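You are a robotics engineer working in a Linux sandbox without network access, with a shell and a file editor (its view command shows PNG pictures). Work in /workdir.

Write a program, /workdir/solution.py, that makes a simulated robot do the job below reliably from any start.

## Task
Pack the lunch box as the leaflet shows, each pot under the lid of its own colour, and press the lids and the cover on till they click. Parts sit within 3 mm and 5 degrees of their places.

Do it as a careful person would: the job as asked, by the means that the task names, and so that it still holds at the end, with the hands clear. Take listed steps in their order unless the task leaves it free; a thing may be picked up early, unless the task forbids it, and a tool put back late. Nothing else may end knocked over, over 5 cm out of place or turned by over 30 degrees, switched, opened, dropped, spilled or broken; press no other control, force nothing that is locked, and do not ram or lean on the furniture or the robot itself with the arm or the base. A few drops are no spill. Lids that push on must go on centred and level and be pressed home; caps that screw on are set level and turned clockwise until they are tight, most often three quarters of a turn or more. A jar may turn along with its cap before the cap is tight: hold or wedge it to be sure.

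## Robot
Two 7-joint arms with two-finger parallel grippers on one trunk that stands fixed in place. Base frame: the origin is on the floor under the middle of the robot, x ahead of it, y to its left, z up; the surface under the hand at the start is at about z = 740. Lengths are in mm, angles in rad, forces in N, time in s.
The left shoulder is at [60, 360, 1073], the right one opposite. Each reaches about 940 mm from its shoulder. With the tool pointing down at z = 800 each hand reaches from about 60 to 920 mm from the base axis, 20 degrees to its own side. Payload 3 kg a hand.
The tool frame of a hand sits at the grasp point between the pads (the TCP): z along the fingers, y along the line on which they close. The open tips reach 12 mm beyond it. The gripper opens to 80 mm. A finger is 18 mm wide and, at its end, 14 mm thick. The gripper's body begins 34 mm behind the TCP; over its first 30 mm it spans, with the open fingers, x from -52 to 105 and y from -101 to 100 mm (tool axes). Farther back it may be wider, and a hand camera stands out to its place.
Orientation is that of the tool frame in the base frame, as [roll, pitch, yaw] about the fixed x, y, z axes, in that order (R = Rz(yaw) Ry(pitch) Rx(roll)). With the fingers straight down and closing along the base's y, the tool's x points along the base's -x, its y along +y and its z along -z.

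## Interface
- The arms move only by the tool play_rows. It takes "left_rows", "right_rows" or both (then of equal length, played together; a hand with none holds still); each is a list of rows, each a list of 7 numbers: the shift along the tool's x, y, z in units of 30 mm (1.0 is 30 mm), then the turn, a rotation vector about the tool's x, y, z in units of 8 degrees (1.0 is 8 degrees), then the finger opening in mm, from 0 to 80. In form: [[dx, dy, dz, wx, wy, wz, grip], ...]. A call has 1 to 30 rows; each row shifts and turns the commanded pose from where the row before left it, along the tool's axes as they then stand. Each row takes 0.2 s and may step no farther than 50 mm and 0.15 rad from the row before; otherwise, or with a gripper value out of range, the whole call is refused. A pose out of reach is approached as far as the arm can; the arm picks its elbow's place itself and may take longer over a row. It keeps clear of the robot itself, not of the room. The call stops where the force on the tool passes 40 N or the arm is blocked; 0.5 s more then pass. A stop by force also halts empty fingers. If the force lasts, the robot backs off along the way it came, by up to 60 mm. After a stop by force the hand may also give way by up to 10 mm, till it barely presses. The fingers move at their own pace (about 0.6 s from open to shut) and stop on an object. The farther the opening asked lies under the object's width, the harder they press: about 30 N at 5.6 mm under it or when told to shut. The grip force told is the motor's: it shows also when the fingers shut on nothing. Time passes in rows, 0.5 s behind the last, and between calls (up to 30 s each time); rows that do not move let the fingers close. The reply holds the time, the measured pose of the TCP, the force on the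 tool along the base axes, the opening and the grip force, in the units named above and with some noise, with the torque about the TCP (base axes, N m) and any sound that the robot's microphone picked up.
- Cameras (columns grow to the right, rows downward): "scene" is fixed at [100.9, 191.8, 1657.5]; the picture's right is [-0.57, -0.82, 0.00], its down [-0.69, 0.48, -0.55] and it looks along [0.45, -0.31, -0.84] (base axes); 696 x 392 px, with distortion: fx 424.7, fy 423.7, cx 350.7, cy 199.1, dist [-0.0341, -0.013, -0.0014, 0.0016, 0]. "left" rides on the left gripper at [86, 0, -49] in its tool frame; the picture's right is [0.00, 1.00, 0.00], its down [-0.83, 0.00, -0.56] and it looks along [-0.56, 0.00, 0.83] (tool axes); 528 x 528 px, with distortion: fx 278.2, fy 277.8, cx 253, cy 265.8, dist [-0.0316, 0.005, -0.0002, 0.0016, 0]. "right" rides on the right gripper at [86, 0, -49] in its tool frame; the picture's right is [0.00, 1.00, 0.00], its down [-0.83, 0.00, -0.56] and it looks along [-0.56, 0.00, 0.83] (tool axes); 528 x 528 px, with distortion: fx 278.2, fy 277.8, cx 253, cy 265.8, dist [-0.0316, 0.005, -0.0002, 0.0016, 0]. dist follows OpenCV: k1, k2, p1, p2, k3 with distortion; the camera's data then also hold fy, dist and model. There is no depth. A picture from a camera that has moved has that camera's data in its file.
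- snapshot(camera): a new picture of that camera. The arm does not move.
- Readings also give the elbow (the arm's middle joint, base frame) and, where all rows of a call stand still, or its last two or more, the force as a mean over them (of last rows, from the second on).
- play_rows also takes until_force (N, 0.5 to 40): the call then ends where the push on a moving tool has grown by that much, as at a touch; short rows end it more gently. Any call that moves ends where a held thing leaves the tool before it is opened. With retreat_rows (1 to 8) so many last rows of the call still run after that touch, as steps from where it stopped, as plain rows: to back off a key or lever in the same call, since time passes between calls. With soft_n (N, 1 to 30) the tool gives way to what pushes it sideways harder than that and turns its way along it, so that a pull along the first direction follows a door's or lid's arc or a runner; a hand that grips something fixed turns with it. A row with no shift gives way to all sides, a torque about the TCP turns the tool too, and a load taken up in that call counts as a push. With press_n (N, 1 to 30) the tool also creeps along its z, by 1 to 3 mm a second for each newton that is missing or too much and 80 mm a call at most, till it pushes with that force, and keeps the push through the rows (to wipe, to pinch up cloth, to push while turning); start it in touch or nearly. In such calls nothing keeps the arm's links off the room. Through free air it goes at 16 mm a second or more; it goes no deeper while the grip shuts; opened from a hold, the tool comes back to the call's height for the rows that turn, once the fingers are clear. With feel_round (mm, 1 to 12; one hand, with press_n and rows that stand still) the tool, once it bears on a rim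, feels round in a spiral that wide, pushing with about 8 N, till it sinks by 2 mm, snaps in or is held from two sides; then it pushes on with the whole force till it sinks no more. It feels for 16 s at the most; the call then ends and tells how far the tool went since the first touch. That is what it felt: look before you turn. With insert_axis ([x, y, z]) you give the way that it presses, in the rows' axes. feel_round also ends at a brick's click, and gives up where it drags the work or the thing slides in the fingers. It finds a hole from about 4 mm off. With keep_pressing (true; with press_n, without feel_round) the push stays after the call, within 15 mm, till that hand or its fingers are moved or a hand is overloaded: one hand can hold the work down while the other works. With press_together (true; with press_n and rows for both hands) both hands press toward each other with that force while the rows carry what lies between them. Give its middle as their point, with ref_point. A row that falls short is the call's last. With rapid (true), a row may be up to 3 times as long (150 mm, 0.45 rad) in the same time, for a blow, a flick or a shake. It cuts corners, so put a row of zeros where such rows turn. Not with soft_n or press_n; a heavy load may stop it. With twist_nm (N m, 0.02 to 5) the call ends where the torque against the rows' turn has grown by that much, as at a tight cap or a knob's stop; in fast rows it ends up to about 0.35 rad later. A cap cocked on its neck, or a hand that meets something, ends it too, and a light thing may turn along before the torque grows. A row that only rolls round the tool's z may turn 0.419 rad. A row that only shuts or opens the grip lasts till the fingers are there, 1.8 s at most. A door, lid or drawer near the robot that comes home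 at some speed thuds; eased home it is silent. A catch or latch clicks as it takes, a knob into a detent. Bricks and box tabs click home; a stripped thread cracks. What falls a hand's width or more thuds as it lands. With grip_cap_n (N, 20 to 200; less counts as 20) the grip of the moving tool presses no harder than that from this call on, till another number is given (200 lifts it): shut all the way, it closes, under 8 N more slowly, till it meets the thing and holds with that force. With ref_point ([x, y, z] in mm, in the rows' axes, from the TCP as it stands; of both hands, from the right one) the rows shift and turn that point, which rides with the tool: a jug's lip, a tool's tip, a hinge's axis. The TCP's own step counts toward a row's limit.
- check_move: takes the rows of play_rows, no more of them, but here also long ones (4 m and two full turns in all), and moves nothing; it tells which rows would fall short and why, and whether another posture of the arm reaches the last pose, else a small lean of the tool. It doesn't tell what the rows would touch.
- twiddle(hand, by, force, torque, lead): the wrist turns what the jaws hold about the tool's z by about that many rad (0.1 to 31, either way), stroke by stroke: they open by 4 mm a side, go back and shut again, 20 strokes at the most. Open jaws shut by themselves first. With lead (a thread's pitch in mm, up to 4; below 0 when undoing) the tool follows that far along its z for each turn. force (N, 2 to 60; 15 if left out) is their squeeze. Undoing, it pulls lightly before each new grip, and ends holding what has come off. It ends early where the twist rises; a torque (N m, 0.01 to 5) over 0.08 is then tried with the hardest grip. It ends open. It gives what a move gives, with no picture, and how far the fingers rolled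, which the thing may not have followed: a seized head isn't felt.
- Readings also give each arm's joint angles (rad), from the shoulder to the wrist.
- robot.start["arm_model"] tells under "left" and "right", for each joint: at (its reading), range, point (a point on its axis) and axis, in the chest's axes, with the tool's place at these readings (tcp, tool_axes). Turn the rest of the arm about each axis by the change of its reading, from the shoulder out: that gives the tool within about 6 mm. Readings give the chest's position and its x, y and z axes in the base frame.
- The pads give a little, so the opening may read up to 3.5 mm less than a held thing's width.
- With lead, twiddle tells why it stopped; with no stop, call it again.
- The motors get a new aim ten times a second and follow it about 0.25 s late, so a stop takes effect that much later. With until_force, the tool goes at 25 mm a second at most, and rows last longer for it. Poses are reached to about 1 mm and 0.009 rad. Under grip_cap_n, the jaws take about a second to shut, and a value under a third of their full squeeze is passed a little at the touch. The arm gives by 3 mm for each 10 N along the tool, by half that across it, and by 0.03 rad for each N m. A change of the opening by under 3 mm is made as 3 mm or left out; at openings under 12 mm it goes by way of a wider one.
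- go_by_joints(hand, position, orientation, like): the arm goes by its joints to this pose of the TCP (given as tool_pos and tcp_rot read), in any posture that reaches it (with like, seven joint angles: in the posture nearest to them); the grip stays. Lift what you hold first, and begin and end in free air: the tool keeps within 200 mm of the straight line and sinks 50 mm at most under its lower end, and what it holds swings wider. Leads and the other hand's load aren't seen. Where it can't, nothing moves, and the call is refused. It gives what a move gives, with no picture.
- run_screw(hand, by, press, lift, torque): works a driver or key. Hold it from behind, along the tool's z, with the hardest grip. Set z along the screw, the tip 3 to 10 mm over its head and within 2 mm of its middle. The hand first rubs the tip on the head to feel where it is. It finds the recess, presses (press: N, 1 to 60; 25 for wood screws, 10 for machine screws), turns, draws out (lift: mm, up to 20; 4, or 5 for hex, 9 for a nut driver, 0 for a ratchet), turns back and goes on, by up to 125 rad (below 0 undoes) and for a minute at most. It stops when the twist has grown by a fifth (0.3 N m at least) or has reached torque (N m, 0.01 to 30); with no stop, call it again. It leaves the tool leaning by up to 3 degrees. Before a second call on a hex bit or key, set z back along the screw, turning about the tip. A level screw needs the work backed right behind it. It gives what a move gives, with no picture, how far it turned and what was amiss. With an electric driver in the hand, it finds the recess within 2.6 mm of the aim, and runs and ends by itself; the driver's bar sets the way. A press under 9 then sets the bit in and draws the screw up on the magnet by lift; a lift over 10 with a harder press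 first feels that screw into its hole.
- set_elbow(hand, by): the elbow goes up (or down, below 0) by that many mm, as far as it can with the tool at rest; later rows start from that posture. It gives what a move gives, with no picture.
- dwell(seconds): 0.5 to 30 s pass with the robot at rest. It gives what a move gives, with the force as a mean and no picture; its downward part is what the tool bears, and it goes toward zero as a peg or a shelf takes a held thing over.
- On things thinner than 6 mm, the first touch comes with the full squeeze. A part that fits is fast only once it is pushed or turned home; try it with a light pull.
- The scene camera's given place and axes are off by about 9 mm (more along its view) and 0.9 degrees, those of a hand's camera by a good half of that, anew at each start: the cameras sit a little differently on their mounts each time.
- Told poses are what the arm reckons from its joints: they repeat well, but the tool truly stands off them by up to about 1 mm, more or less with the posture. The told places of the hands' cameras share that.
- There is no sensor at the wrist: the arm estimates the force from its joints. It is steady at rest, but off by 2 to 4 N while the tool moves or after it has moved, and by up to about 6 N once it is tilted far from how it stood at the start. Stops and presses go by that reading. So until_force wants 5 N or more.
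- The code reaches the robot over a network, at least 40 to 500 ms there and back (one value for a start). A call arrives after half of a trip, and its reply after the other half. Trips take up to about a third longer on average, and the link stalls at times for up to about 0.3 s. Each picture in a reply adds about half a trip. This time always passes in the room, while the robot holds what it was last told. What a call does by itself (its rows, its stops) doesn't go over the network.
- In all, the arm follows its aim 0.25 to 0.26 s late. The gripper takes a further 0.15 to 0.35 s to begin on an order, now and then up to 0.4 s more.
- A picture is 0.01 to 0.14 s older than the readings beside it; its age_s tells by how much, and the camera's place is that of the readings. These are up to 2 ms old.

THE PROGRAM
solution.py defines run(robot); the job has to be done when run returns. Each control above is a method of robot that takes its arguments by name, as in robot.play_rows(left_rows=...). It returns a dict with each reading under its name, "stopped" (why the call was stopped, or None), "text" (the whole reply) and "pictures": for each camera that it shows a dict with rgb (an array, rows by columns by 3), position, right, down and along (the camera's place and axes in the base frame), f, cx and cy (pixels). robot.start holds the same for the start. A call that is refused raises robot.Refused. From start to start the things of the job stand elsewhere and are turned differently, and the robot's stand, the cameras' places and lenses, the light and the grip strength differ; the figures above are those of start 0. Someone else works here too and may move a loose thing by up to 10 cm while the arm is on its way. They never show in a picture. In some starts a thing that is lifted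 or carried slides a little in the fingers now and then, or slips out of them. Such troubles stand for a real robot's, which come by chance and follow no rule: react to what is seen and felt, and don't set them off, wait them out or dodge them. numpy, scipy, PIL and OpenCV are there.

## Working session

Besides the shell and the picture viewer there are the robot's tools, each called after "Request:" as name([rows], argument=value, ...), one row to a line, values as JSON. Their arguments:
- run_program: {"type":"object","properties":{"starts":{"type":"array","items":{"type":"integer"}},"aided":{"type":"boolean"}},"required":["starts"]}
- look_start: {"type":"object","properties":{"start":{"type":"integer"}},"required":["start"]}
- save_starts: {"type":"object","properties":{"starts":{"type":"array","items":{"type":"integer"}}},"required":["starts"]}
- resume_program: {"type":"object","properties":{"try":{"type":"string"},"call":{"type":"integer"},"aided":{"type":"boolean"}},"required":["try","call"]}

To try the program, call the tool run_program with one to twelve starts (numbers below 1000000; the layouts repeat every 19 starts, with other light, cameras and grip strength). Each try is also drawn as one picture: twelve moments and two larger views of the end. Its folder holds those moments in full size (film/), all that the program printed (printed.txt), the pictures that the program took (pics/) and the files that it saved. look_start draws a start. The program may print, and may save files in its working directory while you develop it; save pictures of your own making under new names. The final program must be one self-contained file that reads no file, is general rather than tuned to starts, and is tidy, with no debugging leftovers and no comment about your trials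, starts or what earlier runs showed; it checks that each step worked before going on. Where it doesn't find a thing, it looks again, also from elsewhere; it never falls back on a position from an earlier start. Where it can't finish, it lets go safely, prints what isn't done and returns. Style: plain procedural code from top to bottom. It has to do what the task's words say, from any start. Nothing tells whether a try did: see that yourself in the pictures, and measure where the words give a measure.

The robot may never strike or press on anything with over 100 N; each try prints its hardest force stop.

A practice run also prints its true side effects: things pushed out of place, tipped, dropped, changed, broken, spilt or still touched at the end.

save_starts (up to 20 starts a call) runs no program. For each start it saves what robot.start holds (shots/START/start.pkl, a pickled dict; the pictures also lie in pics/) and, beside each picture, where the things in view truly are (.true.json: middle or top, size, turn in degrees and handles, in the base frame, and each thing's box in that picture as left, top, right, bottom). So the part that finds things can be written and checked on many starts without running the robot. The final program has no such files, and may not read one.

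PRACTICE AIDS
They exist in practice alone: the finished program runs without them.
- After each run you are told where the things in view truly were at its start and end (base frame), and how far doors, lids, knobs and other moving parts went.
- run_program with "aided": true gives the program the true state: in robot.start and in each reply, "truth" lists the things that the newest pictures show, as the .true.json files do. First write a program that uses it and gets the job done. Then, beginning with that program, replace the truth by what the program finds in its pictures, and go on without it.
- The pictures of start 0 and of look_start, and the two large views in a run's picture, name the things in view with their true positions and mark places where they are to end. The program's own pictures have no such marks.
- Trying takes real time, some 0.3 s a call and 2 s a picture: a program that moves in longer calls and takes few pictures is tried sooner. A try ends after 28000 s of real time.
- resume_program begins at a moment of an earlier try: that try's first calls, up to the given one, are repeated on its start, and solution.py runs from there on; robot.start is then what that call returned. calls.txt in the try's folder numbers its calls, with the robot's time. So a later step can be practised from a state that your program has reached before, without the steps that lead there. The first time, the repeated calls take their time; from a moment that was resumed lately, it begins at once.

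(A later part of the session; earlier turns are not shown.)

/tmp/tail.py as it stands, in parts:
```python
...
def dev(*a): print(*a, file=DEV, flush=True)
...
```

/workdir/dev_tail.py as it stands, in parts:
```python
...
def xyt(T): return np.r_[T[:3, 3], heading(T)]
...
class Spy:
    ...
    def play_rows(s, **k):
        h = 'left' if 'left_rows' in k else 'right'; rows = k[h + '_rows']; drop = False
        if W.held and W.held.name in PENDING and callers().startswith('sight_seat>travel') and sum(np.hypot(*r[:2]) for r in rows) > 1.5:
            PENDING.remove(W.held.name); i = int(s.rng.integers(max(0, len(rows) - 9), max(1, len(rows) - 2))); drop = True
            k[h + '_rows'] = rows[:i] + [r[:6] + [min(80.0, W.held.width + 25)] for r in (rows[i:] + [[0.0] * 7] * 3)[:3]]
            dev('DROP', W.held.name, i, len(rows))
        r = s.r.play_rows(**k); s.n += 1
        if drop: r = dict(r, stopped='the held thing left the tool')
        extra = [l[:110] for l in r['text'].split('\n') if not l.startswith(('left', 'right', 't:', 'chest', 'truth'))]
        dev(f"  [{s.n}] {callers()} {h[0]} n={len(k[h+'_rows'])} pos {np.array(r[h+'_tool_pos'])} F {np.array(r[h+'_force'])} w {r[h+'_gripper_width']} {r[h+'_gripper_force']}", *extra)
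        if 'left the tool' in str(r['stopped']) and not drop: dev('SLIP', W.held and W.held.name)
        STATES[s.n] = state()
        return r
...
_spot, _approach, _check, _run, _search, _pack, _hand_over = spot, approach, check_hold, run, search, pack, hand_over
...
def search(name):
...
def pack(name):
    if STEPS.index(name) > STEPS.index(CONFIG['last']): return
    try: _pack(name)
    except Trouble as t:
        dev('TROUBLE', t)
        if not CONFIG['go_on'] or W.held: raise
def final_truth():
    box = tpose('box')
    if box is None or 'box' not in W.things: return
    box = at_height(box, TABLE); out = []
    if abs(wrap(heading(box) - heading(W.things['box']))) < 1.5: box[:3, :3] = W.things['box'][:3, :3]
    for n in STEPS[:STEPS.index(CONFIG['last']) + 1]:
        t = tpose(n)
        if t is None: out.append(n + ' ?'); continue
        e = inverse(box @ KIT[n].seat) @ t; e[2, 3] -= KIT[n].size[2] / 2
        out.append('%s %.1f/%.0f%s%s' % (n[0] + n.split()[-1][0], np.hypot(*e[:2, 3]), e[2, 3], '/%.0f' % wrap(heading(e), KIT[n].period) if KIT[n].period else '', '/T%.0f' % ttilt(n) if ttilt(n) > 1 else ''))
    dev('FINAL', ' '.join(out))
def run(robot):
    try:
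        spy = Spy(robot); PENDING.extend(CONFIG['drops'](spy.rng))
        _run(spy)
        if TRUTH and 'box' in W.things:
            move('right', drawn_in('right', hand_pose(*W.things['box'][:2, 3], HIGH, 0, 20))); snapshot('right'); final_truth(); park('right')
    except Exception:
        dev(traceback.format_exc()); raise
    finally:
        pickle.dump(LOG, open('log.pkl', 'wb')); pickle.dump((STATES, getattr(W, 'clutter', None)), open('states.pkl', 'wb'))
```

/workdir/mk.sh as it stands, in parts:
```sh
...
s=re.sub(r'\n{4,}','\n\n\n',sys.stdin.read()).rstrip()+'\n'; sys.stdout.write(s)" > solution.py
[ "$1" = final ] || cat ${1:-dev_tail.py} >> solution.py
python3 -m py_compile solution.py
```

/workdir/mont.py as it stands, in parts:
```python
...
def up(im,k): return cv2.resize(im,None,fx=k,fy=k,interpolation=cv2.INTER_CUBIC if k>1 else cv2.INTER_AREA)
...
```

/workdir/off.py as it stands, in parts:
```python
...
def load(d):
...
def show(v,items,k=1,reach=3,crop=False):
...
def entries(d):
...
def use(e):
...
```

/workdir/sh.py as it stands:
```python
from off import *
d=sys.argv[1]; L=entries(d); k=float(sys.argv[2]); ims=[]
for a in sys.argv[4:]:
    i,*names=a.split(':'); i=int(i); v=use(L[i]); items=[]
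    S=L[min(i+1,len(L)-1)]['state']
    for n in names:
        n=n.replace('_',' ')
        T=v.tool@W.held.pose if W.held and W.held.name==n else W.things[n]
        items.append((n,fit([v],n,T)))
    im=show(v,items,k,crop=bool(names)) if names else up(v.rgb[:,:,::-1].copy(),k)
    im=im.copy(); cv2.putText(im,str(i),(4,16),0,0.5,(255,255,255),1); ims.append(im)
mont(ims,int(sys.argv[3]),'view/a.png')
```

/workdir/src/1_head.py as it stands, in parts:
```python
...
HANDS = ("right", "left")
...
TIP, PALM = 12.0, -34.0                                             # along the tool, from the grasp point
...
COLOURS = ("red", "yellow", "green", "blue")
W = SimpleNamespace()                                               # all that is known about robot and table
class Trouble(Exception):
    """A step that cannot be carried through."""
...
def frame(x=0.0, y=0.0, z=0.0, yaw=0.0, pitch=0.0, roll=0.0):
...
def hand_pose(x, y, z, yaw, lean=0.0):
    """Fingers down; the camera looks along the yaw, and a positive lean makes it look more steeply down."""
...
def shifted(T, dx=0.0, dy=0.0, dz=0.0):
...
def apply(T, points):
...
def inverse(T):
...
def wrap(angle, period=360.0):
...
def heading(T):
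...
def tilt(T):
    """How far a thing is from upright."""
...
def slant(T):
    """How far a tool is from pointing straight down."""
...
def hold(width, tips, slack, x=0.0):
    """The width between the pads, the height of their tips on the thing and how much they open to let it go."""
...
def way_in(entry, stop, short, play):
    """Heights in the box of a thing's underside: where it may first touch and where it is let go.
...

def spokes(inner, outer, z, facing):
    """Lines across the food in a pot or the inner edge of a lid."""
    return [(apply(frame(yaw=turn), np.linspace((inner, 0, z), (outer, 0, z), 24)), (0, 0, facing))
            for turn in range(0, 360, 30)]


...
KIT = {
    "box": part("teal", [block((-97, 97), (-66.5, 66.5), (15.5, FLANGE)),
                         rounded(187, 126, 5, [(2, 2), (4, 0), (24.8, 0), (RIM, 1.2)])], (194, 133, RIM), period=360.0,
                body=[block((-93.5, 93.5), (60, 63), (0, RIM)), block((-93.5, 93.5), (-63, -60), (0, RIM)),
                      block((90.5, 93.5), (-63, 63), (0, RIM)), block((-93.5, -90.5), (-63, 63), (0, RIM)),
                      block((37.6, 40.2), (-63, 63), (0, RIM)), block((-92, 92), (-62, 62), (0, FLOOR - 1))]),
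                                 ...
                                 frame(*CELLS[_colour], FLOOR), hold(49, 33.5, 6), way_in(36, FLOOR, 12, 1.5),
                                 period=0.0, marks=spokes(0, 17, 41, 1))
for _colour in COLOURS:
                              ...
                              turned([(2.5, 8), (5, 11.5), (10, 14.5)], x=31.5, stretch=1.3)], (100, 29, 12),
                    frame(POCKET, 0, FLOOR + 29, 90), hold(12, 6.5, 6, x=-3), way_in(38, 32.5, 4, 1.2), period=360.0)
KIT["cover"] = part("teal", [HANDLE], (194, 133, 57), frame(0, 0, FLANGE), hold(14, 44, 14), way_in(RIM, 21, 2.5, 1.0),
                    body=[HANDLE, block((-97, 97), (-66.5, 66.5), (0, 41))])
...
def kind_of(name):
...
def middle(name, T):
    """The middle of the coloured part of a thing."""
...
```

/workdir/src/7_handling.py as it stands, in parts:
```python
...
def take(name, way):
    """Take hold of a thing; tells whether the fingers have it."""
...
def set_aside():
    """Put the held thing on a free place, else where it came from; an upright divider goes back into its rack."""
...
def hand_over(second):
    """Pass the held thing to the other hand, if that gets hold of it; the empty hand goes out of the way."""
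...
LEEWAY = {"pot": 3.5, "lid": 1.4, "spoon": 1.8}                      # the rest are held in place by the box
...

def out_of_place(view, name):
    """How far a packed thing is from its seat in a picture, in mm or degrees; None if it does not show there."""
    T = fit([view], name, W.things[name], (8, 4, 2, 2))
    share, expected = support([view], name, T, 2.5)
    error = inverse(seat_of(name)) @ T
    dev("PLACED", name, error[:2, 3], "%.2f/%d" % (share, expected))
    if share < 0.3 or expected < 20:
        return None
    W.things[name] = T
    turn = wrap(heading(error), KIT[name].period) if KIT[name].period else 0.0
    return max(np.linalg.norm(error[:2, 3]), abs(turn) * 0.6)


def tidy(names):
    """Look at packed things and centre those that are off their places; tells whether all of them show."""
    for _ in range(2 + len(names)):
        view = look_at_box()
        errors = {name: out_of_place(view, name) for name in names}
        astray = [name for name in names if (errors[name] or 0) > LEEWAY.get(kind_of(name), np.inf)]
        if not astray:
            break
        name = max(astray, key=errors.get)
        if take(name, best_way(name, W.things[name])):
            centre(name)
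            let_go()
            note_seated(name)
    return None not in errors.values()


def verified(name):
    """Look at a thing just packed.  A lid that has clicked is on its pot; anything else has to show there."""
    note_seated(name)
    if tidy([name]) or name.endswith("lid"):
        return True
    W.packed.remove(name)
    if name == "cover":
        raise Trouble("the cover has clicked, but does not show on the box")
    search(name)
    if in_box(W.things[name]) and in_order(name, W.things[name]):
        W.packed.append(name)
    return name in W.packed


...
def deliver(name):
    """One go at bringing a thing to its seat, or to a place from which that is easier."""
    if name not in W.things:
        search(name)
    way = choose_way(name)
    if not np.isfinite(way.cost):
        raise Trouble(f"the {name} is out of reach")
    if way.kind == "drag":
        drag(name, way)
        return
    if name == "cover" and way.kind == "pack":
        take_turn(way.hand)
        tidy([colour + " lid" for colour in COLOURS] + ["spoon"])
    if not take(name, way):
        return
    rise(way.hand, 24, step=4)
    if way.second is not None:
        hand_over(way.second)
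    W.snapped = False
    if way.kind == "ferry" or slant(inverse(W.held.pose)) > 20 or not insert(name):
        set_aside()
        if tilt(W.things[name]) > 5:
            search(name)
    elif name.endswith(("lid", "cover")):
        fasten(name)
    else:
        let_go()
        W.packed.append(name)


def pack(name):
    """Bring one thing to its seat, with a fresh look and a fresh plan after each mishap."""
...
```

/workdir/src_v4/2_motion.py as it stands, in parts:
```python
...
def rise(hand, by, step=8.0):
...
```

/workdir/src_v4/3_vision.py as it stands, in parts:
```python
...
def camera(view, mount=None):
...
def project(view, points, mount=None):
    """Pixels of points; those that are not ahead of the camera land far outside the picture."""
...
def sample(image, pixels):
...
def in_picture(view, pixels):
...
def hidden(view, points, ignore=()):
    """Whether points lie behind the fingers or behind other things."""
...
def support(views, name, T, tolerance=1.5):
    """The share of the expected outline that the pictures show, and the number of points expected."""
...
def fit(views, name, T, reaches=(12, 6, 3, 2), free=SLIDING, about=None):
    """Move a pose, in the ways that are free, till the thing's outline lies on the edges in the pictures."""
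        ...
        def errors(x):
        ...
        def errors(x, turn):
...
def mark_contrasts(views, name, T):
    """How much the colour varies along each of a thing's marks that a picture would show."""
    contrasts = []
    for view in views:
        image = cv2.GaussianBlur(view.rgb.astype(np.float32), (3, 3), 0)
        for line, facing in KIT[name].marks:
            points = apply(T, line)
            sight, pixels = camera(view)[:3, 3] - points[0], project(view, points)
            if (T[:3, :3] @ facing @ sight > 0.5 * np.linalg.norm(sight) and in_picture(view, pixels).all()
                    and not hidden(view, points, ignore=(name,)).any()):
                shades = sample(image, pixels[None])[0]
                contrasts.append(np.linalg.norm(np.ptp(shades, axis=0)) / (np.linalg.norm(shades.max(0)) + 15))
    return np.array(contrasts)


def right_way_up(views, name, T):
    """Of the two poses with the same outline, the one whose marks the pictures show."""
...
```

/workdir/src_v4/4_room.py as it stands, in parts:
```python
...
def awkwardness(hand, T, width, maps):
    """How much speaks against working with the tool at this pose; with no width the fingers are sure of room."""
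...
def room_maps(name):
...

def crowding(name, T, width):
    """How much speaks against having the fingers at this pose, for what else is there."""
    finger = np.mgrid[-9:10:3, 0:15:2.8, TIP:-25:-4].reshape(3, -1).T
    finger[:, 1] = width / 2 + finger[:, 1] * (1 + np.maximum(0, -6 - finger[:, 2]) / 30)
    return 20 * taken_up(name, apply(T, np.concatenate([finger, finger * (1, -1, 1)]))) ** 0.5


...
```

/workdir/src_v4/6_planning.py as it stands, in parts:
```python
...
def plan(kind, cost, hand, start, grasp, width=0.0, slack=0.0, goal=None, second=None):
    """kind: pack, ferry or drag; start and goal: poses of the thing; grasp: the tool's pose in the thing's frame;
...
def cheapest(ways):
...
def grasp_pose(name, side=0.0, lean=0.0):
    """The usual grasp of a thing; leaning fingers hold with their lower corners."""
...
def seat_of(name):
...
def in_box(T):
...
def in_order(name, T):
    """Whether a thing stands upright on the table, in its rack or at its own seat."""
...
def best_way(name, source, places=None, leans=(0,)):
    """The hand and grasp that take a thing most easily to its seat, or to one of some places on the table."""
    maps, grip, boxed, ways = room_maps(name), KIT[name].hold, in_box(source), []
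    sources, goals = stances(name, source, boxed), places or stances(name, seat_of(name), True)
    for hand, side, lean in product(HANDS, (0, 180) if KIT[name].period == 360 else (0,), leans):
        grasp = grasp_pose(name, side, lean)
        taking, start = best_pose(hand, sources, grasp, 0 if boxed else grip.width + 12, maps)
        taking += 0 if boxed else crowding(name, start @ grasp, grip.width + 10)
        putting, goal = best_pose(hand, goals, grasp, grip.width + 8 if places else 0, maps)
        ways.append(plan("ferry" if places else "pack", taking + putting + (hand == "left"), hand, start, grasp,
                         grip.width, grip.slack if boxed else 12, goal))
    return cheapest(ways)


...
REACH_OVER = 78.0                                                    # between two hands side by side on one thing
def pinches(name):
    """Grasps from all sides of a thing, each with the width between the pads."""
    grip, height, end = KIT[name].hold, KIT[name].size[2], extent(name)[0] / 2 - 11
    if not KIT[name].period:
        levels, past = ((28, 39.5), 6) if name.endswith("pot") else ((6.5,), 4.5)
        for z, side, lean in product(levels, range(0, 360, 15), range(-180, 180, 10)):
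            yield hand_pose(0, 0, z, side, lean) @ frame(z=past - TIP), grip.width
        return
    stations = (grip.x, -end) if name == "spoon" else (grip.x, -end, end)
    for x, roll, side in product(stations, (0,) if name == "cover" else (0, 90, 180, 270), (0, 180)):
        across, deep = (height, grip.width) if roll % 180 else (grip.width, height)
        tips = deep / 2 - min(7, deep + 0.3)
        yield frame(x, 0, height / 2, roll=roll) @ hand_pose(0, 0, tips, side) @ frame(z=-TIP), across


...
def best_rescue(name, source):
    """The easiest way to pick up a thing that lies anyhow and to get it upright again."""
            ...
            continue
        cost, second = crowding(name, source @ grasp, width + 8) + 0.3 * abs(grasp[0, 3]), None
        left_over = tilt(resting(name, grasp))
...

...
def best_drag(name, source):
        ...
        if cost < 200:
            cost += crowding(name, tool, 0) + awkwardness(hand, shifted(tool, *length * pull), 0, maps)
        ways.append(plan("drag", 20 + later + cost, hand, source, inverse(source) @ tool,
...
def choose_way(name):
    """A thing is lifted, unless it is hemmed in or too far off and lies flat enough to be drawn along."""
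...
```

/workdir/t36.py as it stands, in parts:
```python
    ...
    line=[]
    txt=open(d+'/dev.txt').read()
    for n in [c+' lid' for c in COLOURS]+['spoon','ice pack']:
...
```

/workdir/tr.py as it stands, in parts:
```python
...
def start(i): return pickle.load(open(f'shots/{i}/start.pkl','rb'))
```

View /workdir/view/a.png

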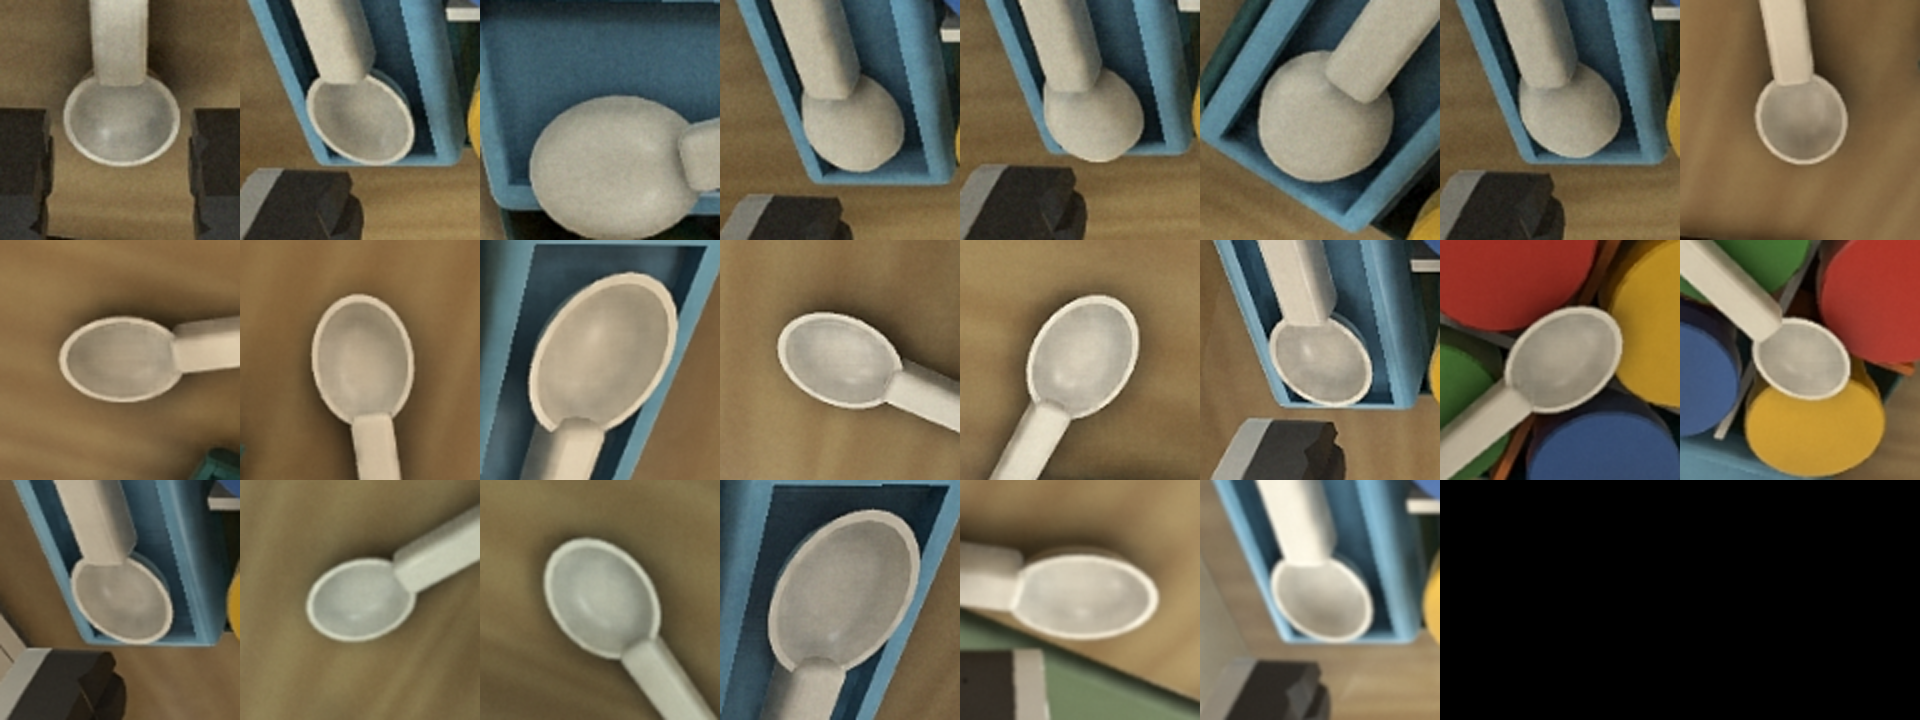

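```bash
cd /workdir && python3 - <<'E'
def sub(f,a,b):
    s=open(f).read(); assert s.count(a)==1,(f,a,s.count(a)); open(f,'w').write(s.replace(a,b))
sub('src/1_head.py','''def spokes(inner, outer, z, facing):
    """Lines across the food in a pot or the inner edge of a lid."""
    return [(apply(frame(yaw=turn), np.linspace((inner, 0, z), (outer, 0, z), 24)), (0, 0, facing))
            for turn in range(0, 360, 30)]
''','''def spokes(inner, outer, z, facing, x=0.0, stretch=1.0):
    """Lines across the food in a pot, or across the inner edge of a lid or of the spoon's bowl."""
    lines = [apply(frame(yaw=turn), np.linspace((inner, 0, z), (outer, 0, z), 24)) for turn in range(15, 360, 30)]
    return [(line * (stretch, 1, 1) + (x, 0, 0), (0, 0, facing)) for line in lines]
''')
sub('src/1_head.py','''way_in(38, 32.5, 4, 1.2), period=360.0)
''','''way_in(38, 32.5, 4, 1.2), period=360.0,
                    marks=spokes(9, 14.5, 10, 1, x=31.5, stretch=1.3))
''')
E
cat > t41.py <<'E'
from off import *
import re
def both(views,name,T):
    out=[]
    for view in views:
        image = cv2.GaussianBlur(view.rgb.astype(np.float32), (3, 3), 0)
        for line, facing in KIT[name].marks:
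            points = apply(T, line)
            sight, pixels = camera(view)[:3, 3] - points[0], project(view, points)
            if (T[:3, :3] @ facing @ sight > 0.5 * np.linalg.norm(sight) and in_picture(view, pixels).all() and not hidden(view, points, ignore=(name,)).any()):
                s = sample(image, pixels[None])[0]; n=np.linalg.norm(s.max(0)) + 15
                out.append((np.linalg.norm(np.ptp(s, axis=0))/n,np.linalg.norm((s-np.minimum.accumulate(s)).max(0))/n))
    return np.minimum(np.array(out).reshape(-1,2),0.25)
def rep(tag,views,name,T):
    s=[]
    for P in sorted((T, T @ frame(z=2 * middle(name, np.eye(4))[2], roll=180)),key=tilt):
        c=both(views,name,P); s.append('%3.0f: %3d %.2f %.2f'%(tilt(P),len(c),*(c.mean(0) if len(c) else (0,0))))
    return '%-14s %s  %s'%(name,' | '.join(s),tag)
rows=[]
for d in sys.argv[1:]:
    L=entries(d); seen=set()
    for m in re.finditer(r'FOUND (.*?) pics (\d+)-(\d+) .* tilt (\d+)/(\d+)',open(d+'/dev.txt').read()):
        name,b,tt=m.group(1),int(m.group(3)),int(m.group(5))
        if name in('box','cover') or b+1>=len(L) or (name,tt//20) in seen or name not in L[b+1]['state']['things']: continue
        seen.add((name,tt//20)); use(L[b+1]); T=W.things.pop(name); W.held=None
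        rows.append(rep('true %d %s %d'%(tt,d[-7:],b),[e['view'] for e in L[b-5:b+1]],name,T))
    if '81' in d:
        for i in (94,111,113,117,121,123):
            v=use(L[i]); rows.append(rep('single %d'%i,[v],'spoon',fit([v],'spoon',W.things['spoon'],(8,4,2,2))))
print('\n'.join(sorted(rows,key=lambda r:r[:14].split()[-1])))
E
python3 t41.py runs/023_* runs/021_start{38,40,42,44}
```

```text
white divider    0:   6 0.23 0.22 | 180:   0 0.00 0.00  true 0 start90 30
white divider   15:   0 0.00 0.00 | 165:   0 0.00 0.00  true 15 start38 30
orange divider   0:   0 0.00 0.00 | 180:   6 0.06 0.04  true 0 start38 43
white divider    0:   1 0.25 0.25 | 180:   0 0.00 0.00  true 0 start40 30
orange divider  90:  18 0.25 0.25 |  90:  18 0.03 0.03  true 90 start40 43
white divider   90:  17 0.11 0.01 |  90:  18 0.25 0.25  true 90 start42 30
orange divider  10:   0 0.00 0.00 | 170:   4 0.08 0.08  true 10 start42 43
white divider    0:   0 0.00 0.00 | 180:   0 0.00 0.00  true 0 start44 30
orange divider   0:   0 0.00 0.00 | 180:   4 0.25 0.25  true 180 start44 43
blue lid         0:   0 0.00 0.00 | 180:  72 0.05 0.04  true 0 start81 74
yellow lid       0:   0 0.00 0.00 | 180:  72 0.02 0.02  true 0 start83 94
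yellow lid       0:   0 0.00 0.00 | 180:  72 0.03 0.02  true 0 start85 63
yellow lid       0:   0 0.00 0.00 | 180:  72 0.02 0.02  true 0 start86 65
yellow lid       0:   0 0.00 0.00 | 180:  72 0.05 0.02  true 0 start88 62
red lid          0:   0 0.00 0.00 | 180:  72 0.05 0.03  true 0 start89 68
green lid        0:   0 0.00 0.00 | 180:  72 0.04 0.03  true 0 start90 77
ice pack        19:  36 0.24 0.24 | 161:   0 0.00 0.00  true 19 start81 87
ice pack        30:  30 0.24 0.24 | 150:   0 0.00 0.00  true 30 start83 118
ice pack         0:  36 0.25 0.25 | 180:   0 0.00 0.00  true 0 start85 82
ice pack         0:  36 0.23 0.23 | 180:   0 0.00 0.00  true 0 start86 87
ice pack        16:  36 0.24 0.24 | 164:   0 0.00 0.00  true 16 start90 95
yellow pot       0:  68 0.23 0.21 | 180:   0 0.00 0.00  true 0 start77 40
green pot       90:   0 0.00 0.00 |  90:   0 0.00 0.00  true 90 start77 54
green pot       54:  36 0.25 0.25 | 126:   0 0.00 0.00  true 54 start77 64
blue pot        60:  24 0.21 0.14 | 120:   0 0.00 0.00  true 60 start81 46
green pot       90:   0 0.00 0.00 |  90:   0 0.00 0.00  true 90 start83 42
green pot        0:  72 0.05 0.04 | 180:   0 0.00 0.00  true 180 start83 72
green pot        0:  72 0.25 0.24 | 180:   0 0.00 0.00  true 0 start85 42
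green pot        0:  72 0.05 0.04 | 180:   0 0.00 0.00  true 180 start86 42
yellow pot       0:  72 0.25 0.25 | 180:   0 0.00 0.00  true 0 start88 39
red pot          0:  72 0.25 0.25 | 180:   0 0.00 0.00  true 0 start89 36
blue pot         0:  72 0.19 0.14 | 180:   0 0.00 0.00  true 0 start89 55
yellow pot       0:  72 0.25 0.25 | 180:   0 0.00 0.00  true 0 start90 49
spoon            0:  11 0.20 0.20 | 180:   0 0.00 0.00  single 94
spoon            0:  12 0.25 0.05 | 180:   0 0.00 0.00  single 111
spoon            0:  12 0.17 0.03 | 180:   0 0.00 0.00  single 113
spoon            0:  11 0.18 0.02 | 180:   0 0.00 0.00  single 117
spoon            0:  12 0.22 0.02 | 180:   0 0.00 0.00  single 121
spoon            0:  11 0.22 0.08 | 180:   0 0.00 0.00  single 123
spoon            0:  72 0.22 0.19 | 180:   0 0.00 0.00  true 0 start83 132
spoon            0:  72 0.23 0.21 | 180:   0 0.00 0.00  true 0 start85 96
spoon            0:  72 0.23 0.19 | 180:   0 0.00 0.00  true 0 start86 101
spoon            0:  72 0.24 0.21 | 180:   0 0.00 0.00  true 0 start88 86
spoon            0:  72 0.23 0.18 | 180:   0 0.00 0.00  true 0 start89 94
```

```bash
cd /workdir && sed -i 's/marks=spokes(0, 17, 41, 1))/marks=spokes(6, 23, 41.5, 1))/' src/1_head.py && sed -i 's/> 0.5 \* np/> 0.22 * np/' t41.py && python3 t41.py runs/023_* runs/021_start{38,40,42,44,46} | grep -E 'divider|pot|ice'
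```

```text
white divider    0:   6 0.23 0.22 | 180:   6 0.06 0.06  true 0 start90 30
white divider   15:  12 0.25 0.25 | 165:  12 0.08 0.08  true 15 start38 30
orange divider   0:   6 0.25 0.25 | 180:   6 0.06 0.04  true 0 start38 43
white divider    0:   6 0.25 0.25 | 180:   6 0.04 0.03  true 0 start40 30
orange divider  90:  18 0.25 0.25 |  90:  18 0.03 0.03  true 90 start40 43
white divider   90:  17 0.11 0.01 |  90:  18 0.25 0.25  true 90 start42 30
orange divider  10:   6 0.25 0.25 | 170:   6 0.07 0.06  true 10 start42 43
white divider    0:  12 0.22 0.22 | 180:  12 0.06 0.06  true 0 start44 30
orange divider   0:   3 0.15 0.04 | 180:   4 0.25 0.25  true 180 start44 43
white divider    0:   0 0.00 0.00 | 180:   0 0.00 0.00  true 15 start46 30
orange divider  10:   9 0.22 0.21 | 170:  12 0.05 0.03  true 10 start46 62
ice pack        19:  36 0.24 0.24 | 161:   0 0.00 0.00  true 19 start81 87
ice pack        30:  36 0.23 0.23 | 150:   0 0.00 0.00  true 30 start83 118
ice pack         0:  36 0.25 0.25 | 180:   0 0.00 0.00  true 0 start85 82
ice pack         0:  36 0.23 0.23 | 180:   0 0.00 0.00  true 0 start86 87
ice pack        16:  36 0.24 0.24 | 164:   0 0.00 0.00  true 16 start90 95
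yellow pot       0:  67 0.23 0.21 | 180:   0 0.00 0.00  true 0 start77 40
green pot       90:   6 0.25 0.25 |  90:  16 0.23 0.17  true 90 start77 54
green pot       54:  60 0.25 0.25 | 126:   0 0.00 0.00  true 54 start77 64
blue pot        60:  48 0.25 0.10 | 120:   0 0.00 0.00  true 60 start81 46
green pot       90:  12 0.14 0.12 |  90:  12 0.25 0.23  true 90 start83 42
green pot        0:  72 0.14 0.07 | 180:   0 0.00 0.00  true 180 start83 72
green pot        0:  72 0.25 0.25 | 180:   0 0.00 0.00  true 0 start85 42
green pot        0:  72 0.12 0.06 | 180:   0 0.00 0.00  true 180 start86 42
yellow pot       0:  72 0.25 0.25 | 180:   0 0.00 0.00  true 0 start88 39
red pot          0:  72 0.25 0.25 | 180:   0 0.00 0.00  true 0 start89 36
blue pot         0:  72 0.25 0.15 | 180:   0 0.00 0.00  true 0 start89 55
yellow pot       0:  72 0.25 0.25 | 180:   0 0.00 0.00  true 0 start90 49
```

```bash
cd /workdir && sed -i 's/marks=spokes(6, 23, 41.5, 1))/marks=spokes(-15, 15, 41, 1))/' src/1_head.py && python3 t41.py runs/023_start{77,81,83,85,86,88,89,90} runs/022_start{32,55,57} | grep -E 'pot|spoon|lid'
```

```text
blue lid         0:   0 0.00 0.00 | 180:  72 0.05 0.04  true 0 start81 74
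yellow lid       0:   0 0.00 0.00 | 180:  72 0.02 0.02  true 0 start83 94
yellow lid       0:   0 0.00 0.00 | 180:  72 0.03 0.02  true 0 start85 63
yellow lid       0:   0 0.00 0.00 | 180:  72 0.02 0.02  true 0 start86 65
yellow lid       0:   0 0.00 0.00 | 180:  72 0.05 0.02  true 0 start88 62
red lid          0:   0 0.00 0.00 | 180:  72 0.05 0.03  true 0 start89 68
green lid        0:   0 0.00 0.00 | 180:  72 0.04 0.03  true 0 start90 77
yellow pot       0:  64 0.24 0.23 | 180:   0 0.00 0.00  true 0 start77 40
green pot       90:   5 0.25 0.21 |  90:  18 0.21 0.09  true 90 start77 54
green pot       54:  60 0.25 0.25 | 126:   0 0.00 0.00  true 54 start77 64
blue pot        60:  48 0.22 0.19 | 120:   0 0.00 0.00  true 60 start81 46
green pot       90:  12 0.09 0.05 |  90:  12 0.25 0.23  true 90 start83 42
green pot        0:  72 0.06 0.04 | 180:   0 0.00 0.00  true 180 start83 72
green pot        0:  72 0.25 0.25 | 180:   0 0.00 0.00  true 0 start85 42
green pot        0:  72 0.08 0.05 | 180:   0 0.00 0.00  true 180 start86 42
yellow pot       0:  72 0.25 0.25 | 180:   0 0.00 0.00  true 0 start88 39
red pot          0:  72 0.25 0.25 | 180:   0 0.00 0.00  true 0 start89 36
blue pot         0:  72 0.21 0.18 | 180:   0 0.00 0.00  true 0 start89 55
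yellow pot       0:  72 0.25 0.25 | 180:   0 0.00 0.00  true 0 start90 49
blue pot         0:  72 0.22 0.18 | 180:   0 0.00 0.00  true 0 start32 47
yellow pot       0:  72 0.25 0.25 | 180:   0 0.00 0.00  true 0 start55 39
yellow pot       0:  72 0.25 0.25 | 180:   0 0.00 0.00  true 0 start57 39
spoon            0:  11 0.20 0.20 | 180:   0 0.00 0.00  single 94
spoon            0:  12 0.25 0.05 | 180:   0 0.00 0.00  single 111
spoon            0:  12 0.17 0.03 | 180:   0 0.00 0.00  single 113
spoon            0:  11 0.18 0.02 | 180:   0 0.00 0.00  single 117
spoon            0:  12 0.22 0.02 | 180:   0 0.00 0.00  single 121
spoon            0:  11 0.22 0.08 | 180:   0 0.00 0.00  single 123
spoon            0:  72 0.22 0.19 | 180:   0 0.00 0.00  true 0 start83 132
spoon            0:  72 0.23 0.21 | 180:   0 0.00 0.00  true 0 start85 96
spoon            0:  72 0.23 0.19 | 180:   0 0.00 0.00  true 0 start86 101
spoon            0:  72 0.24 0.21 | 180:   0 0.00 0.00  true 0 start88 86
spoon            0:  72 0.23 0.18 | 180:   0 0.00 0.00  true 0 start89 94
```

```bash
cd /workdir && grep -n "TAKE green pot.*ferry" -A11 runs/023_start83/dev.txt | cut -c1-170 | head -42; python3 sh.py runs/023_start83 1 3 43 53 63
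```

```text
236:TAKE green pot right ferry cost 46 slant 50/40 w 49 [750.  17. 764.  -1.] 
237-  [204] approach>travel>move r n=10 pos [706.6  18.2 864.1] F [ 0.9 -0.8  1.1] w 57.1 0.0
238-  [205] approach>travel>move r n=3 pos [706.6  17.9 825.7] F [-0.7 -0.7  3.1] w 57.1 0.0
239-  [206] PIC 43 take>approach>approach
240-SPOT green pot True 0.98/119 change [ 0.   0.3 -0.6  0. ] err [ 2.3 -2.3 -0.5] tilt 90/90
241-  [207] take>line_up>move r n=3 pos [706.6  18.  811.4] F [-1.1 -0.1  0.9] w 57.1 0.0
242-  [208] deliver>take>line_up r n=4 pos [706.6  18.1 801.7] F [0.5 0.1 0.1] w 57.1 0.1
243-  [209] deliver>take>lower r n=11 pos [706.4  18.4 773.3] F [0.  0.5 2.5] w 57.1 0.1 stopped in row 11 (right hand): the force on the tool changed by as much as was a
244-  [210] deliver>take>set_grip r n=3 pos [706.5  18.3 773.4] F [-0.1  0.4  3.4] w 57.1 0.1
245-  [211] deliver>take>move r n=10 pos [707.4  17.8 825.6] F [0.6 0.4 1.3] w 57.1 0.1
246-  [212] circle>travel>move r n=6 pos [708.   16.9 955.8] F [-0.3  1.3  1.5] w 80.0 0.1
247-  [213] circle>travel>move r n=30 pos [728.2 -12.6 954.6] F [ 1.2 -0.4  0.4] w 80.0 0.0
--
272:TAKE green pot left ferry cost 51 slant 60/30 w 49 [750.  17. 764.  -0.] 
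273-  [237] take_turn>park>move r n=30 pos [ 421.4 -533.5 1016.5] F [1.5 0.  1.3] w 80.0 0.1
274-  [238] take_turn>park>move r n=4 pos [ 382.4 -602.1 1016.2] F [1.2 0.1 0.2] w 80.0 0.0
275-  [239] approach>travel>move l n=23 pos [ 705.4   15.9 1018.9] F [ 0.1  0.8 -0.8] w 57.1 0.1
276-  [240] approach>travel>move l n=8 pos [706.6  17.3 826.5] F [ 0.3  0.7 -0.8] w 57.1 0.1
277-  [241] PIC 53 take>approach>approach
278-SPOT green pot True 0.53/128 change [-0.   1.7  0.7  0. ] err [ 1.1 -1.  -0.4] tilt 90/90
279-  [242] take>line_up>move l n=3 pos [705.1  18.7 812.5] F [ 1.1 -0.3  0.1] w 57.1 0.1
280-  [243] deliver>take>line_up l n=4 pos [705.3  18.6 802.7] F [1.  0.9 1.3] w 57.1 0.1
281-  [244] deliver>take>line_up l n=4 pos [705.6  19.3 803. ] F [-0.4  1.1  0.8] w 57.1 0.1
282-  [245] deliver>take>line_up l n=4 pos [706.3  18.9 802.6] F [ 1.1  0.8 -0.5] w 57.1 0.1
283-  [246] deliver>take>line_up l n=4 pos [706.2  19.4 803. ] F [ 0.6  1.6 -1. ] w 57.1 0.1
--
313:TAKE green pot left ferry cost 123 slant 60/30 w 49 [750.  17. 764.  -1.] 
314-  [275] take_turn>park>move r n=30 pos [ 420.4 -533.1 1016.5] F [ 1.   0.1 -0.3] w 80.0 0.0
315-  [276] take_turn>park>move r n=4 pos [ 381.9 -601.7 1015.8] F [-0.5 -0.1  0.2] w 80.0 0.0
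316-  [277] approach>travel>move l n=23 pos [ 707.4   17.8 1019.1] F [ 0.7  0.6 -0.5] w 57.1 0.0
317-  [278] approach>travel>move l n=8 pos [706.4  18.6 825.5] F [ 0.3  0.6 -0.3] w 57.1 0.0
318-  [279] PIC 63 take>approach>approach
319-SPOT green pot True 0.53/129 change [-0.   1.7  0.8  0. ] err [ 0.9 -1.1 -0.5] tilt 90/90
320-  [280] take>line_up>move l n=3 pos [706.   20.6 812. ] F [ 0.5  1.2 -0.1] w 57.1 0.0
321-  [281] deliver>take>line_up l n=4 pos [705.6  20.7 801.9] F [1.7 1.1 0.8] w 57.1 0.0
322-  [282] deliver>take>lower l n=11 pos [705.   20.5 769.6] F [ 0.3  1.2 -0.8] w 57.1 0.1
323-  [283] take>shut_on>set_grip l n=3 pos [705.2  20.8 769.9] F [ 0.2  0.  -0.7] w 47.8 28.1
324-  [284] deliver>rise>move l n=7 pos [705.3  20.8 793.4] F [-0.4  0.8 -1.2] w 47.8 27.6
--
359:TAKE green pot right ferry cost 60 slant 180/0 w 49 [507. -84. 782.  98.] PASS
360-  [318] approach>travel>move r n=18 pos [506.  -84.4 858.9] F [ 0.8  1.6 -0.3] w 57.1 0.1
361-  [319] approach>travel>move r n=3 pos [506.5 -84.5 820.3] F [-0.5 -0.1 -0.7] w 57.1 0.0
```

View /workdir/view/a.png

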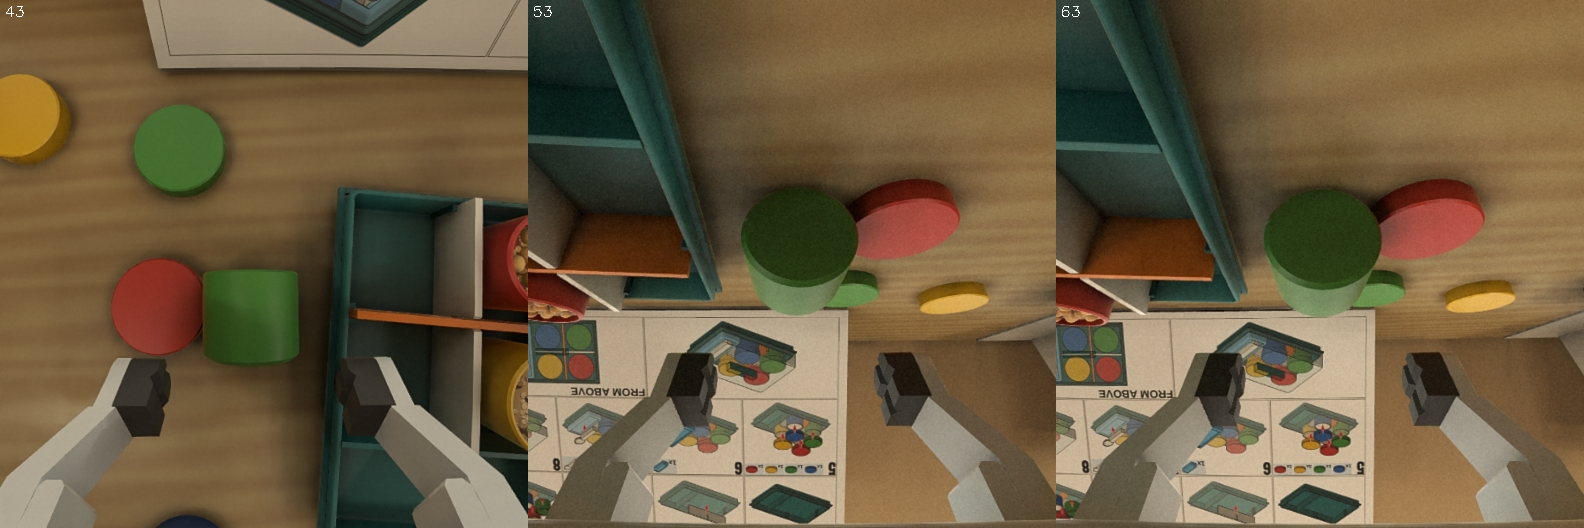

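```bash
cd /workdir && python3 - <<'E'
def sub(f,a,b):
    s=open(f).read(); assert s.count(a)==1,(f,a,s.count(a)); open(f,'w').write(s.replace(a,b))
f='src/3_vision.py'
sub(f,'"""How much the colour varies along each of a thing\'s marks that a picture would show."""','"""How much the colour brightens along each of a thing\'s marks that a picture would show."""')
sub(f,'> 0.5 * np.linalg.norm(sight)','> 0.22 * np.linalg.norm(sight)')
sub(f,'''                contrasts.append(np.linalg.norm(np.ptp(shades, axis=0)) / (np.linalg.norm(shades.max(0)) + 15))
''','''                gain = (shades - np.minimum.accumulate(shades)).max(0)
                contrasts.append(np.linalg.norm(gain) / (np.linalg.norm(shades.max(0)) + 15))
''')
f='src/4_room.py'
sub(f,'''def crowding(name, T, width):
    """How much speaks against having the fingers at this pose, for what else is there."""
    finger = np.mgrid[-9:10:3, 0:15:2.8, TIP:-25:-4].reshape(3, -1).T
    finger[:, 1] = width / 2 + finger[:, 1] * (1 + np.maximum(0, -6 - finger[:, 2]) / 30)
''','''def crowding(name, T, width=0.0, slack=0.0):
    """How much speaks against shutting the fingers at this pose, for what else is in their way."""
    finger = np.mgrid[-9:10:3, 14:-slack / 2:-2.5, TIP:-25:-4].reshape(3, -1).T
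    finger[:, 1] += (width + slack) / 2 + np.maximum(0, finger[:, 1]) * np.maximum(0, -6 - finger[:, 2]) / 30
''')
f='src/6_planning.py'
sub(f,'crowding(name, start @ grasp, grip.width + 10)','crowding(name, start @ grasp, grip.width, 10)')
sub(f,'crowding(name, source @ grasp, width + 8)','crowding(name, source @ grasp, width, 8)')
sub(f,'crowding(name, tool, 0)','crowding(name, tool)')
sub(f,'''            yield hand_pose(0, 0, z, side, lean) @ frame(z=past - TIP), grip.width
        return
''','''            yield hand_pose(0, 0, z, side, lean) @ frame(z=past - TIP), grip.width
        for side, roll in product(range(0, 360, 15), (90, -90)):     # by its two faces
            yield frame(z=height / 2, yaw=side, roll=roll) @ hand_pose(0, 0, 11, 0) @ frame(z=-TIP), height
        return
''')
f='src/7_handling.py'
sub(f,'''def out_of_place(view, name):
    """How far a packed thing is from its seat in a picture, in mm or degrees; None if it does not show there."""
    T = fit([view], name, W.things[name], (8, 4, 2, 2))
    share, expected = support([view], name, T, 2.5)
    error = inverse(seat_of(name)) @ T
    dev("PLACED", name, error[:2, 3], "%.2f/%d" % (share, expected))
    if share < 0.3 or expected < 20:
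        return None
    W.things[name] = T
    turn = wrap(heading(error), KIT[name].period) if KIT[name].period else 0.0
    return max(np.linalg.norm(error[:2, 3]), abs(turn) * 0.6)
''','''def shows(view, name):
    """Correct a packed thing's pose from a picture; tells whether it is there, and a spoon the right way up."""
    T = fit([view], name, W.things[name], (8, 4, 2, 2))
    share, expected = support([view], name, T, 2.5)
    dev("PLACED", name, (inverse(seat_of(name)) @ T)[:2, 3], "%.2f/%d" % (share, expected))
    if share < 0.3 or expected < 20 or name == "spoon" and tilt(right_way_up([view], name, T)) > 90:
        return False
    W.things[name] = T
    return True


def astray(name):
    """How far a thing is from its seat, as a share of its leeway."""
    error = inverse(seat_of(name)) @ W.things[name]
    turn = wrap(heading(error), KIT[name].period) if KIT[name].period else 0.0
    return max(np.linalg.norm(error[:2, 3]), abs(turn) * 0.6) / LEEWAY.get(kind_of(name), np.inf)
''')
sub(f,'''        errors = {name: out_of_place(view, name) for name in names}
        astray = [name for name in names if (errors[name] or 0) > LEEWAY.get(kind_of(name), np.inf)]
        if not astray:
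            break
        name = max(astray, key=errors.get)
''','''        showing = [name for name in names if shows(view, name)]
        name = max(showing, key=astray, default=None)
        if name is None or astray(name) < 1:
            break
''')
sub(f,'    return None not in errors.values()\n','    return showing == names\n')
sub(f,'''    if in_box(W.things[name]) and in_order(name, W.things[name]):
''','''    if in_box(W.things[name]) and in_order(name, W.things[name]) and astray(name) < 1:
''')
sub(f,'''        tidy([colour + " lid" for colour in COLOURS] + ["spoon"])
''','''        tidy([colour + " lid" for colour in COLOURS])
        pack("spoon")                                                # it lies loose, and may have been knocked
''')
f='dev_tail.py'
sub(f,'''        h = 'left' if''','''        if s.n > 1400 and not getattr(s, 'over', 0): s.over = 1; CONFIG['go_on'] = False; raise Trouble('too long')
        h = 'left' if''')
sub(f,'''    try: _pack(name)
''','''    try:
        if name in FLIPS and name not in W.packed: flip(name, FLIPS.pop(name))
        _pack(name)
''')
sub(f,'''def final_truth():''','''FLIPS = {}
def flip(name, roll):
    W.failed = []
    try:
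        for _ in range(4):
            way = choose_way(name)
            if way.kind != 'pack': deliver(name); continue
            if roll == 90:
                way = cheapest([plan('ferry', awkwardness(h, way.start @ g, 59, room_maps(name)), h, way.start, g, w, 12) for g, w in pinches(name) for h in HANDS if slant(g) < 5 and g[0, 3] * g[0, 0] > 40])
            if take(name, way): break
        else: return
        rise(way.hand, 24, step=4); first = inverse(W.held.pose)
        if not KIT[name].period: second = frame(z=KIT[name].size[2], roll=180) @ grasp_pose(name, -heading(first) + 90)
        elif roll == 180: second = [g for g, w in pinches(name) if slant(g) > 170 and g[0, 0] * first[0, 0] > 0 and abs(g[0, 3] + (39 if name == 'spoon' else 0)) < 4][0]
        else:
            second = [g for g, w in pinches(name) if 80 < slant(g) < 100 and g[0, 0] * first[0, 0] < 0 and abs(g[0, 3]) < 4][0]
            second = shifted(second, dx=first[0, 3] - np.sign(first[0, 3]) * REACH_OVER)
        old = KIT[name].hold.width
        if roll == 90: KIT[name].hold.width = KIT[name].size[2]
        try: hand_over(second)
        finally: KIT[name].hold.width = old
        set_aside(); dev('FLIPPED', name, round(tilt(W.things[name])))
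    except Slipped: rise(W.hand, 40)
    search(name)
def final_truth():''')
sub(f,"PENDING.extend(CONFIG['drops'](spy.rng))","PENDING.extend(CONFIG['drops'](spy.rng)); FLIPS.update(CONFIG.get('flips', lambda rng: {})(spy.rng))")
E
./mk.sh; cat > t42.py <<'E'
from off import *
def desc(name,w,t0):
    print(name,w.kind,w.hand,'cost %.0f'%w.cost,'w',w.width, None if w.grasp is None else ('tool',xyt(w.start@w.grasp).round(),'slant %.0f/%.0f'%(slant(w.grasp),slant(w.start@w.grasp))),'PASS' if w.second is not None else '','%.1fs'%(time.time()-t0),flush=True)
for d,i,n in (('023_start77',55,'green pot'),('023_start83',43,'green pot'),('023_start81',47,'blue pot'),('023_start90',78,'green lid'),('023_start86',43,'green pot'),('021_start41',31,'white divider')):
    L=entries('runs/'+d); W.clutter=pickle.load(open('runs/'+d+'/states.pkl','rb'))[1]
    use(L[i]); W.failed=[]; t0=time.time(); desc(n,choose_way(n),t0)
E
python3 t42.py; python3 t34.py runs/022_start{54,61,22,63} runs/023_start90 | tail -n +3
```

```text
green pot ferry left cost 85 w 49 ('tool', array([625., -55., 774., -16.]), 'slant 60/33')  0.5s
green pot ferry right cost 46 w 49 ('tool', array([706.,  18., 769., 179.]), 'slant 50/40')  0.4s
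blue pot ferry left cost 17 w 49 ('tool', array([626., -25., 789.,  -7.]), 'slant 30/31')  0.7s
green lid ferry left cost 0 w 55.5 ('tool', array([ 559., -105.,  803.,  -85.]), 'slant 0/0')  0.7s
green pot ferry left cost 60 w 49 ('tool', array([ 541., -167.,  760.,  -93.]), 'slant 180/0') PASS 0.6s
white divider drag right cost 98 w 0.0 ('tool', array([ 504., -238.,  756.,   60.]), 'slant 90/0')  0.4s
runs/022_start54
blue lid ferry left cost 32 w 55.5 ('tool', array([813.,  45., 755., -36.]), 'slant 12') goal [510. -82. 740.]  0.2s
spoon drag right cost 24 w 0.0 ('tool', array([ 396., -567.,  764.,  -60.]), 'slant 0') goal [ 401. -536.  740.]  6.0s
    then pack right cost 1 w 12 ('tool', array([ 398., -537.,  758.,   20.]), 'slant 0') goal [ 629. -295.  773.]  0.0s
runs/022_start61
yellow lid ferry left cost 43 w 55.5 ('tool', array([778., 250., 757.,  74.]), 'slant 24') goal [486.  62. 740.]  0.2s
ice pack pack right cost 67 w 47 ('tool', array([ 603., -314.,  779.,   87.]), 'slant 0') goal [499. -74. 744.]  0.2s
spoon ferry right cost 20 w 12 ('tool', array([ 591., -111.,  758.,   97.]), 'slant 0') goal [ 630. -106.  740.]  0.4s
runs/022_start22
blue lid ferry left cost 95 w 55.5 ('tool', array([899., 178., 757., -30.]), 'slant 31') goal [462.  14. 740.]  0.2s
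spoon pack right cost 18 w 12 ('tool', array([ 518., -473.,  758.,  155.]), 'slant 0') goal [ 494. -123.  773.]  0.0s
runs/022_start63
blue lid pack left cost 25 w 55.5 ('tool', array([834., 287., 754., -28.]), 'slant 0') goal [599. -38. 777.]  0.0s
spoon ferry right cost 40 w 12 ('tool', array([ 456., -382.,  761.,   18.]), 'slant 24') goal [438. -58. 740.]  0.4s
runs/023_start90
yellow lid ferry right cost 47 w 55.5 ('tool', array([846., -56., 757.,  45.]), 'slant 24') goal [462. -34. 740.]  0.2s
green lid ferry left cost 44 w 55.5 ('tool', array([840.,  28., 757., -34.]), 'slant 24') goal [462. -34. 740.]  0.2s
ice pack drag right cost 23 w 0.0 ('tool', array([ 717., -299.,  786.,   45.]), 'slant 0') goal [ 689. -283.  740.]  1.0s
    then pack right cost 1 w 47 ('tool', array([ 689., -283.,  779.,   89.]), 'slant 0') goal [ 675. -105.  744.]  0.0s
```

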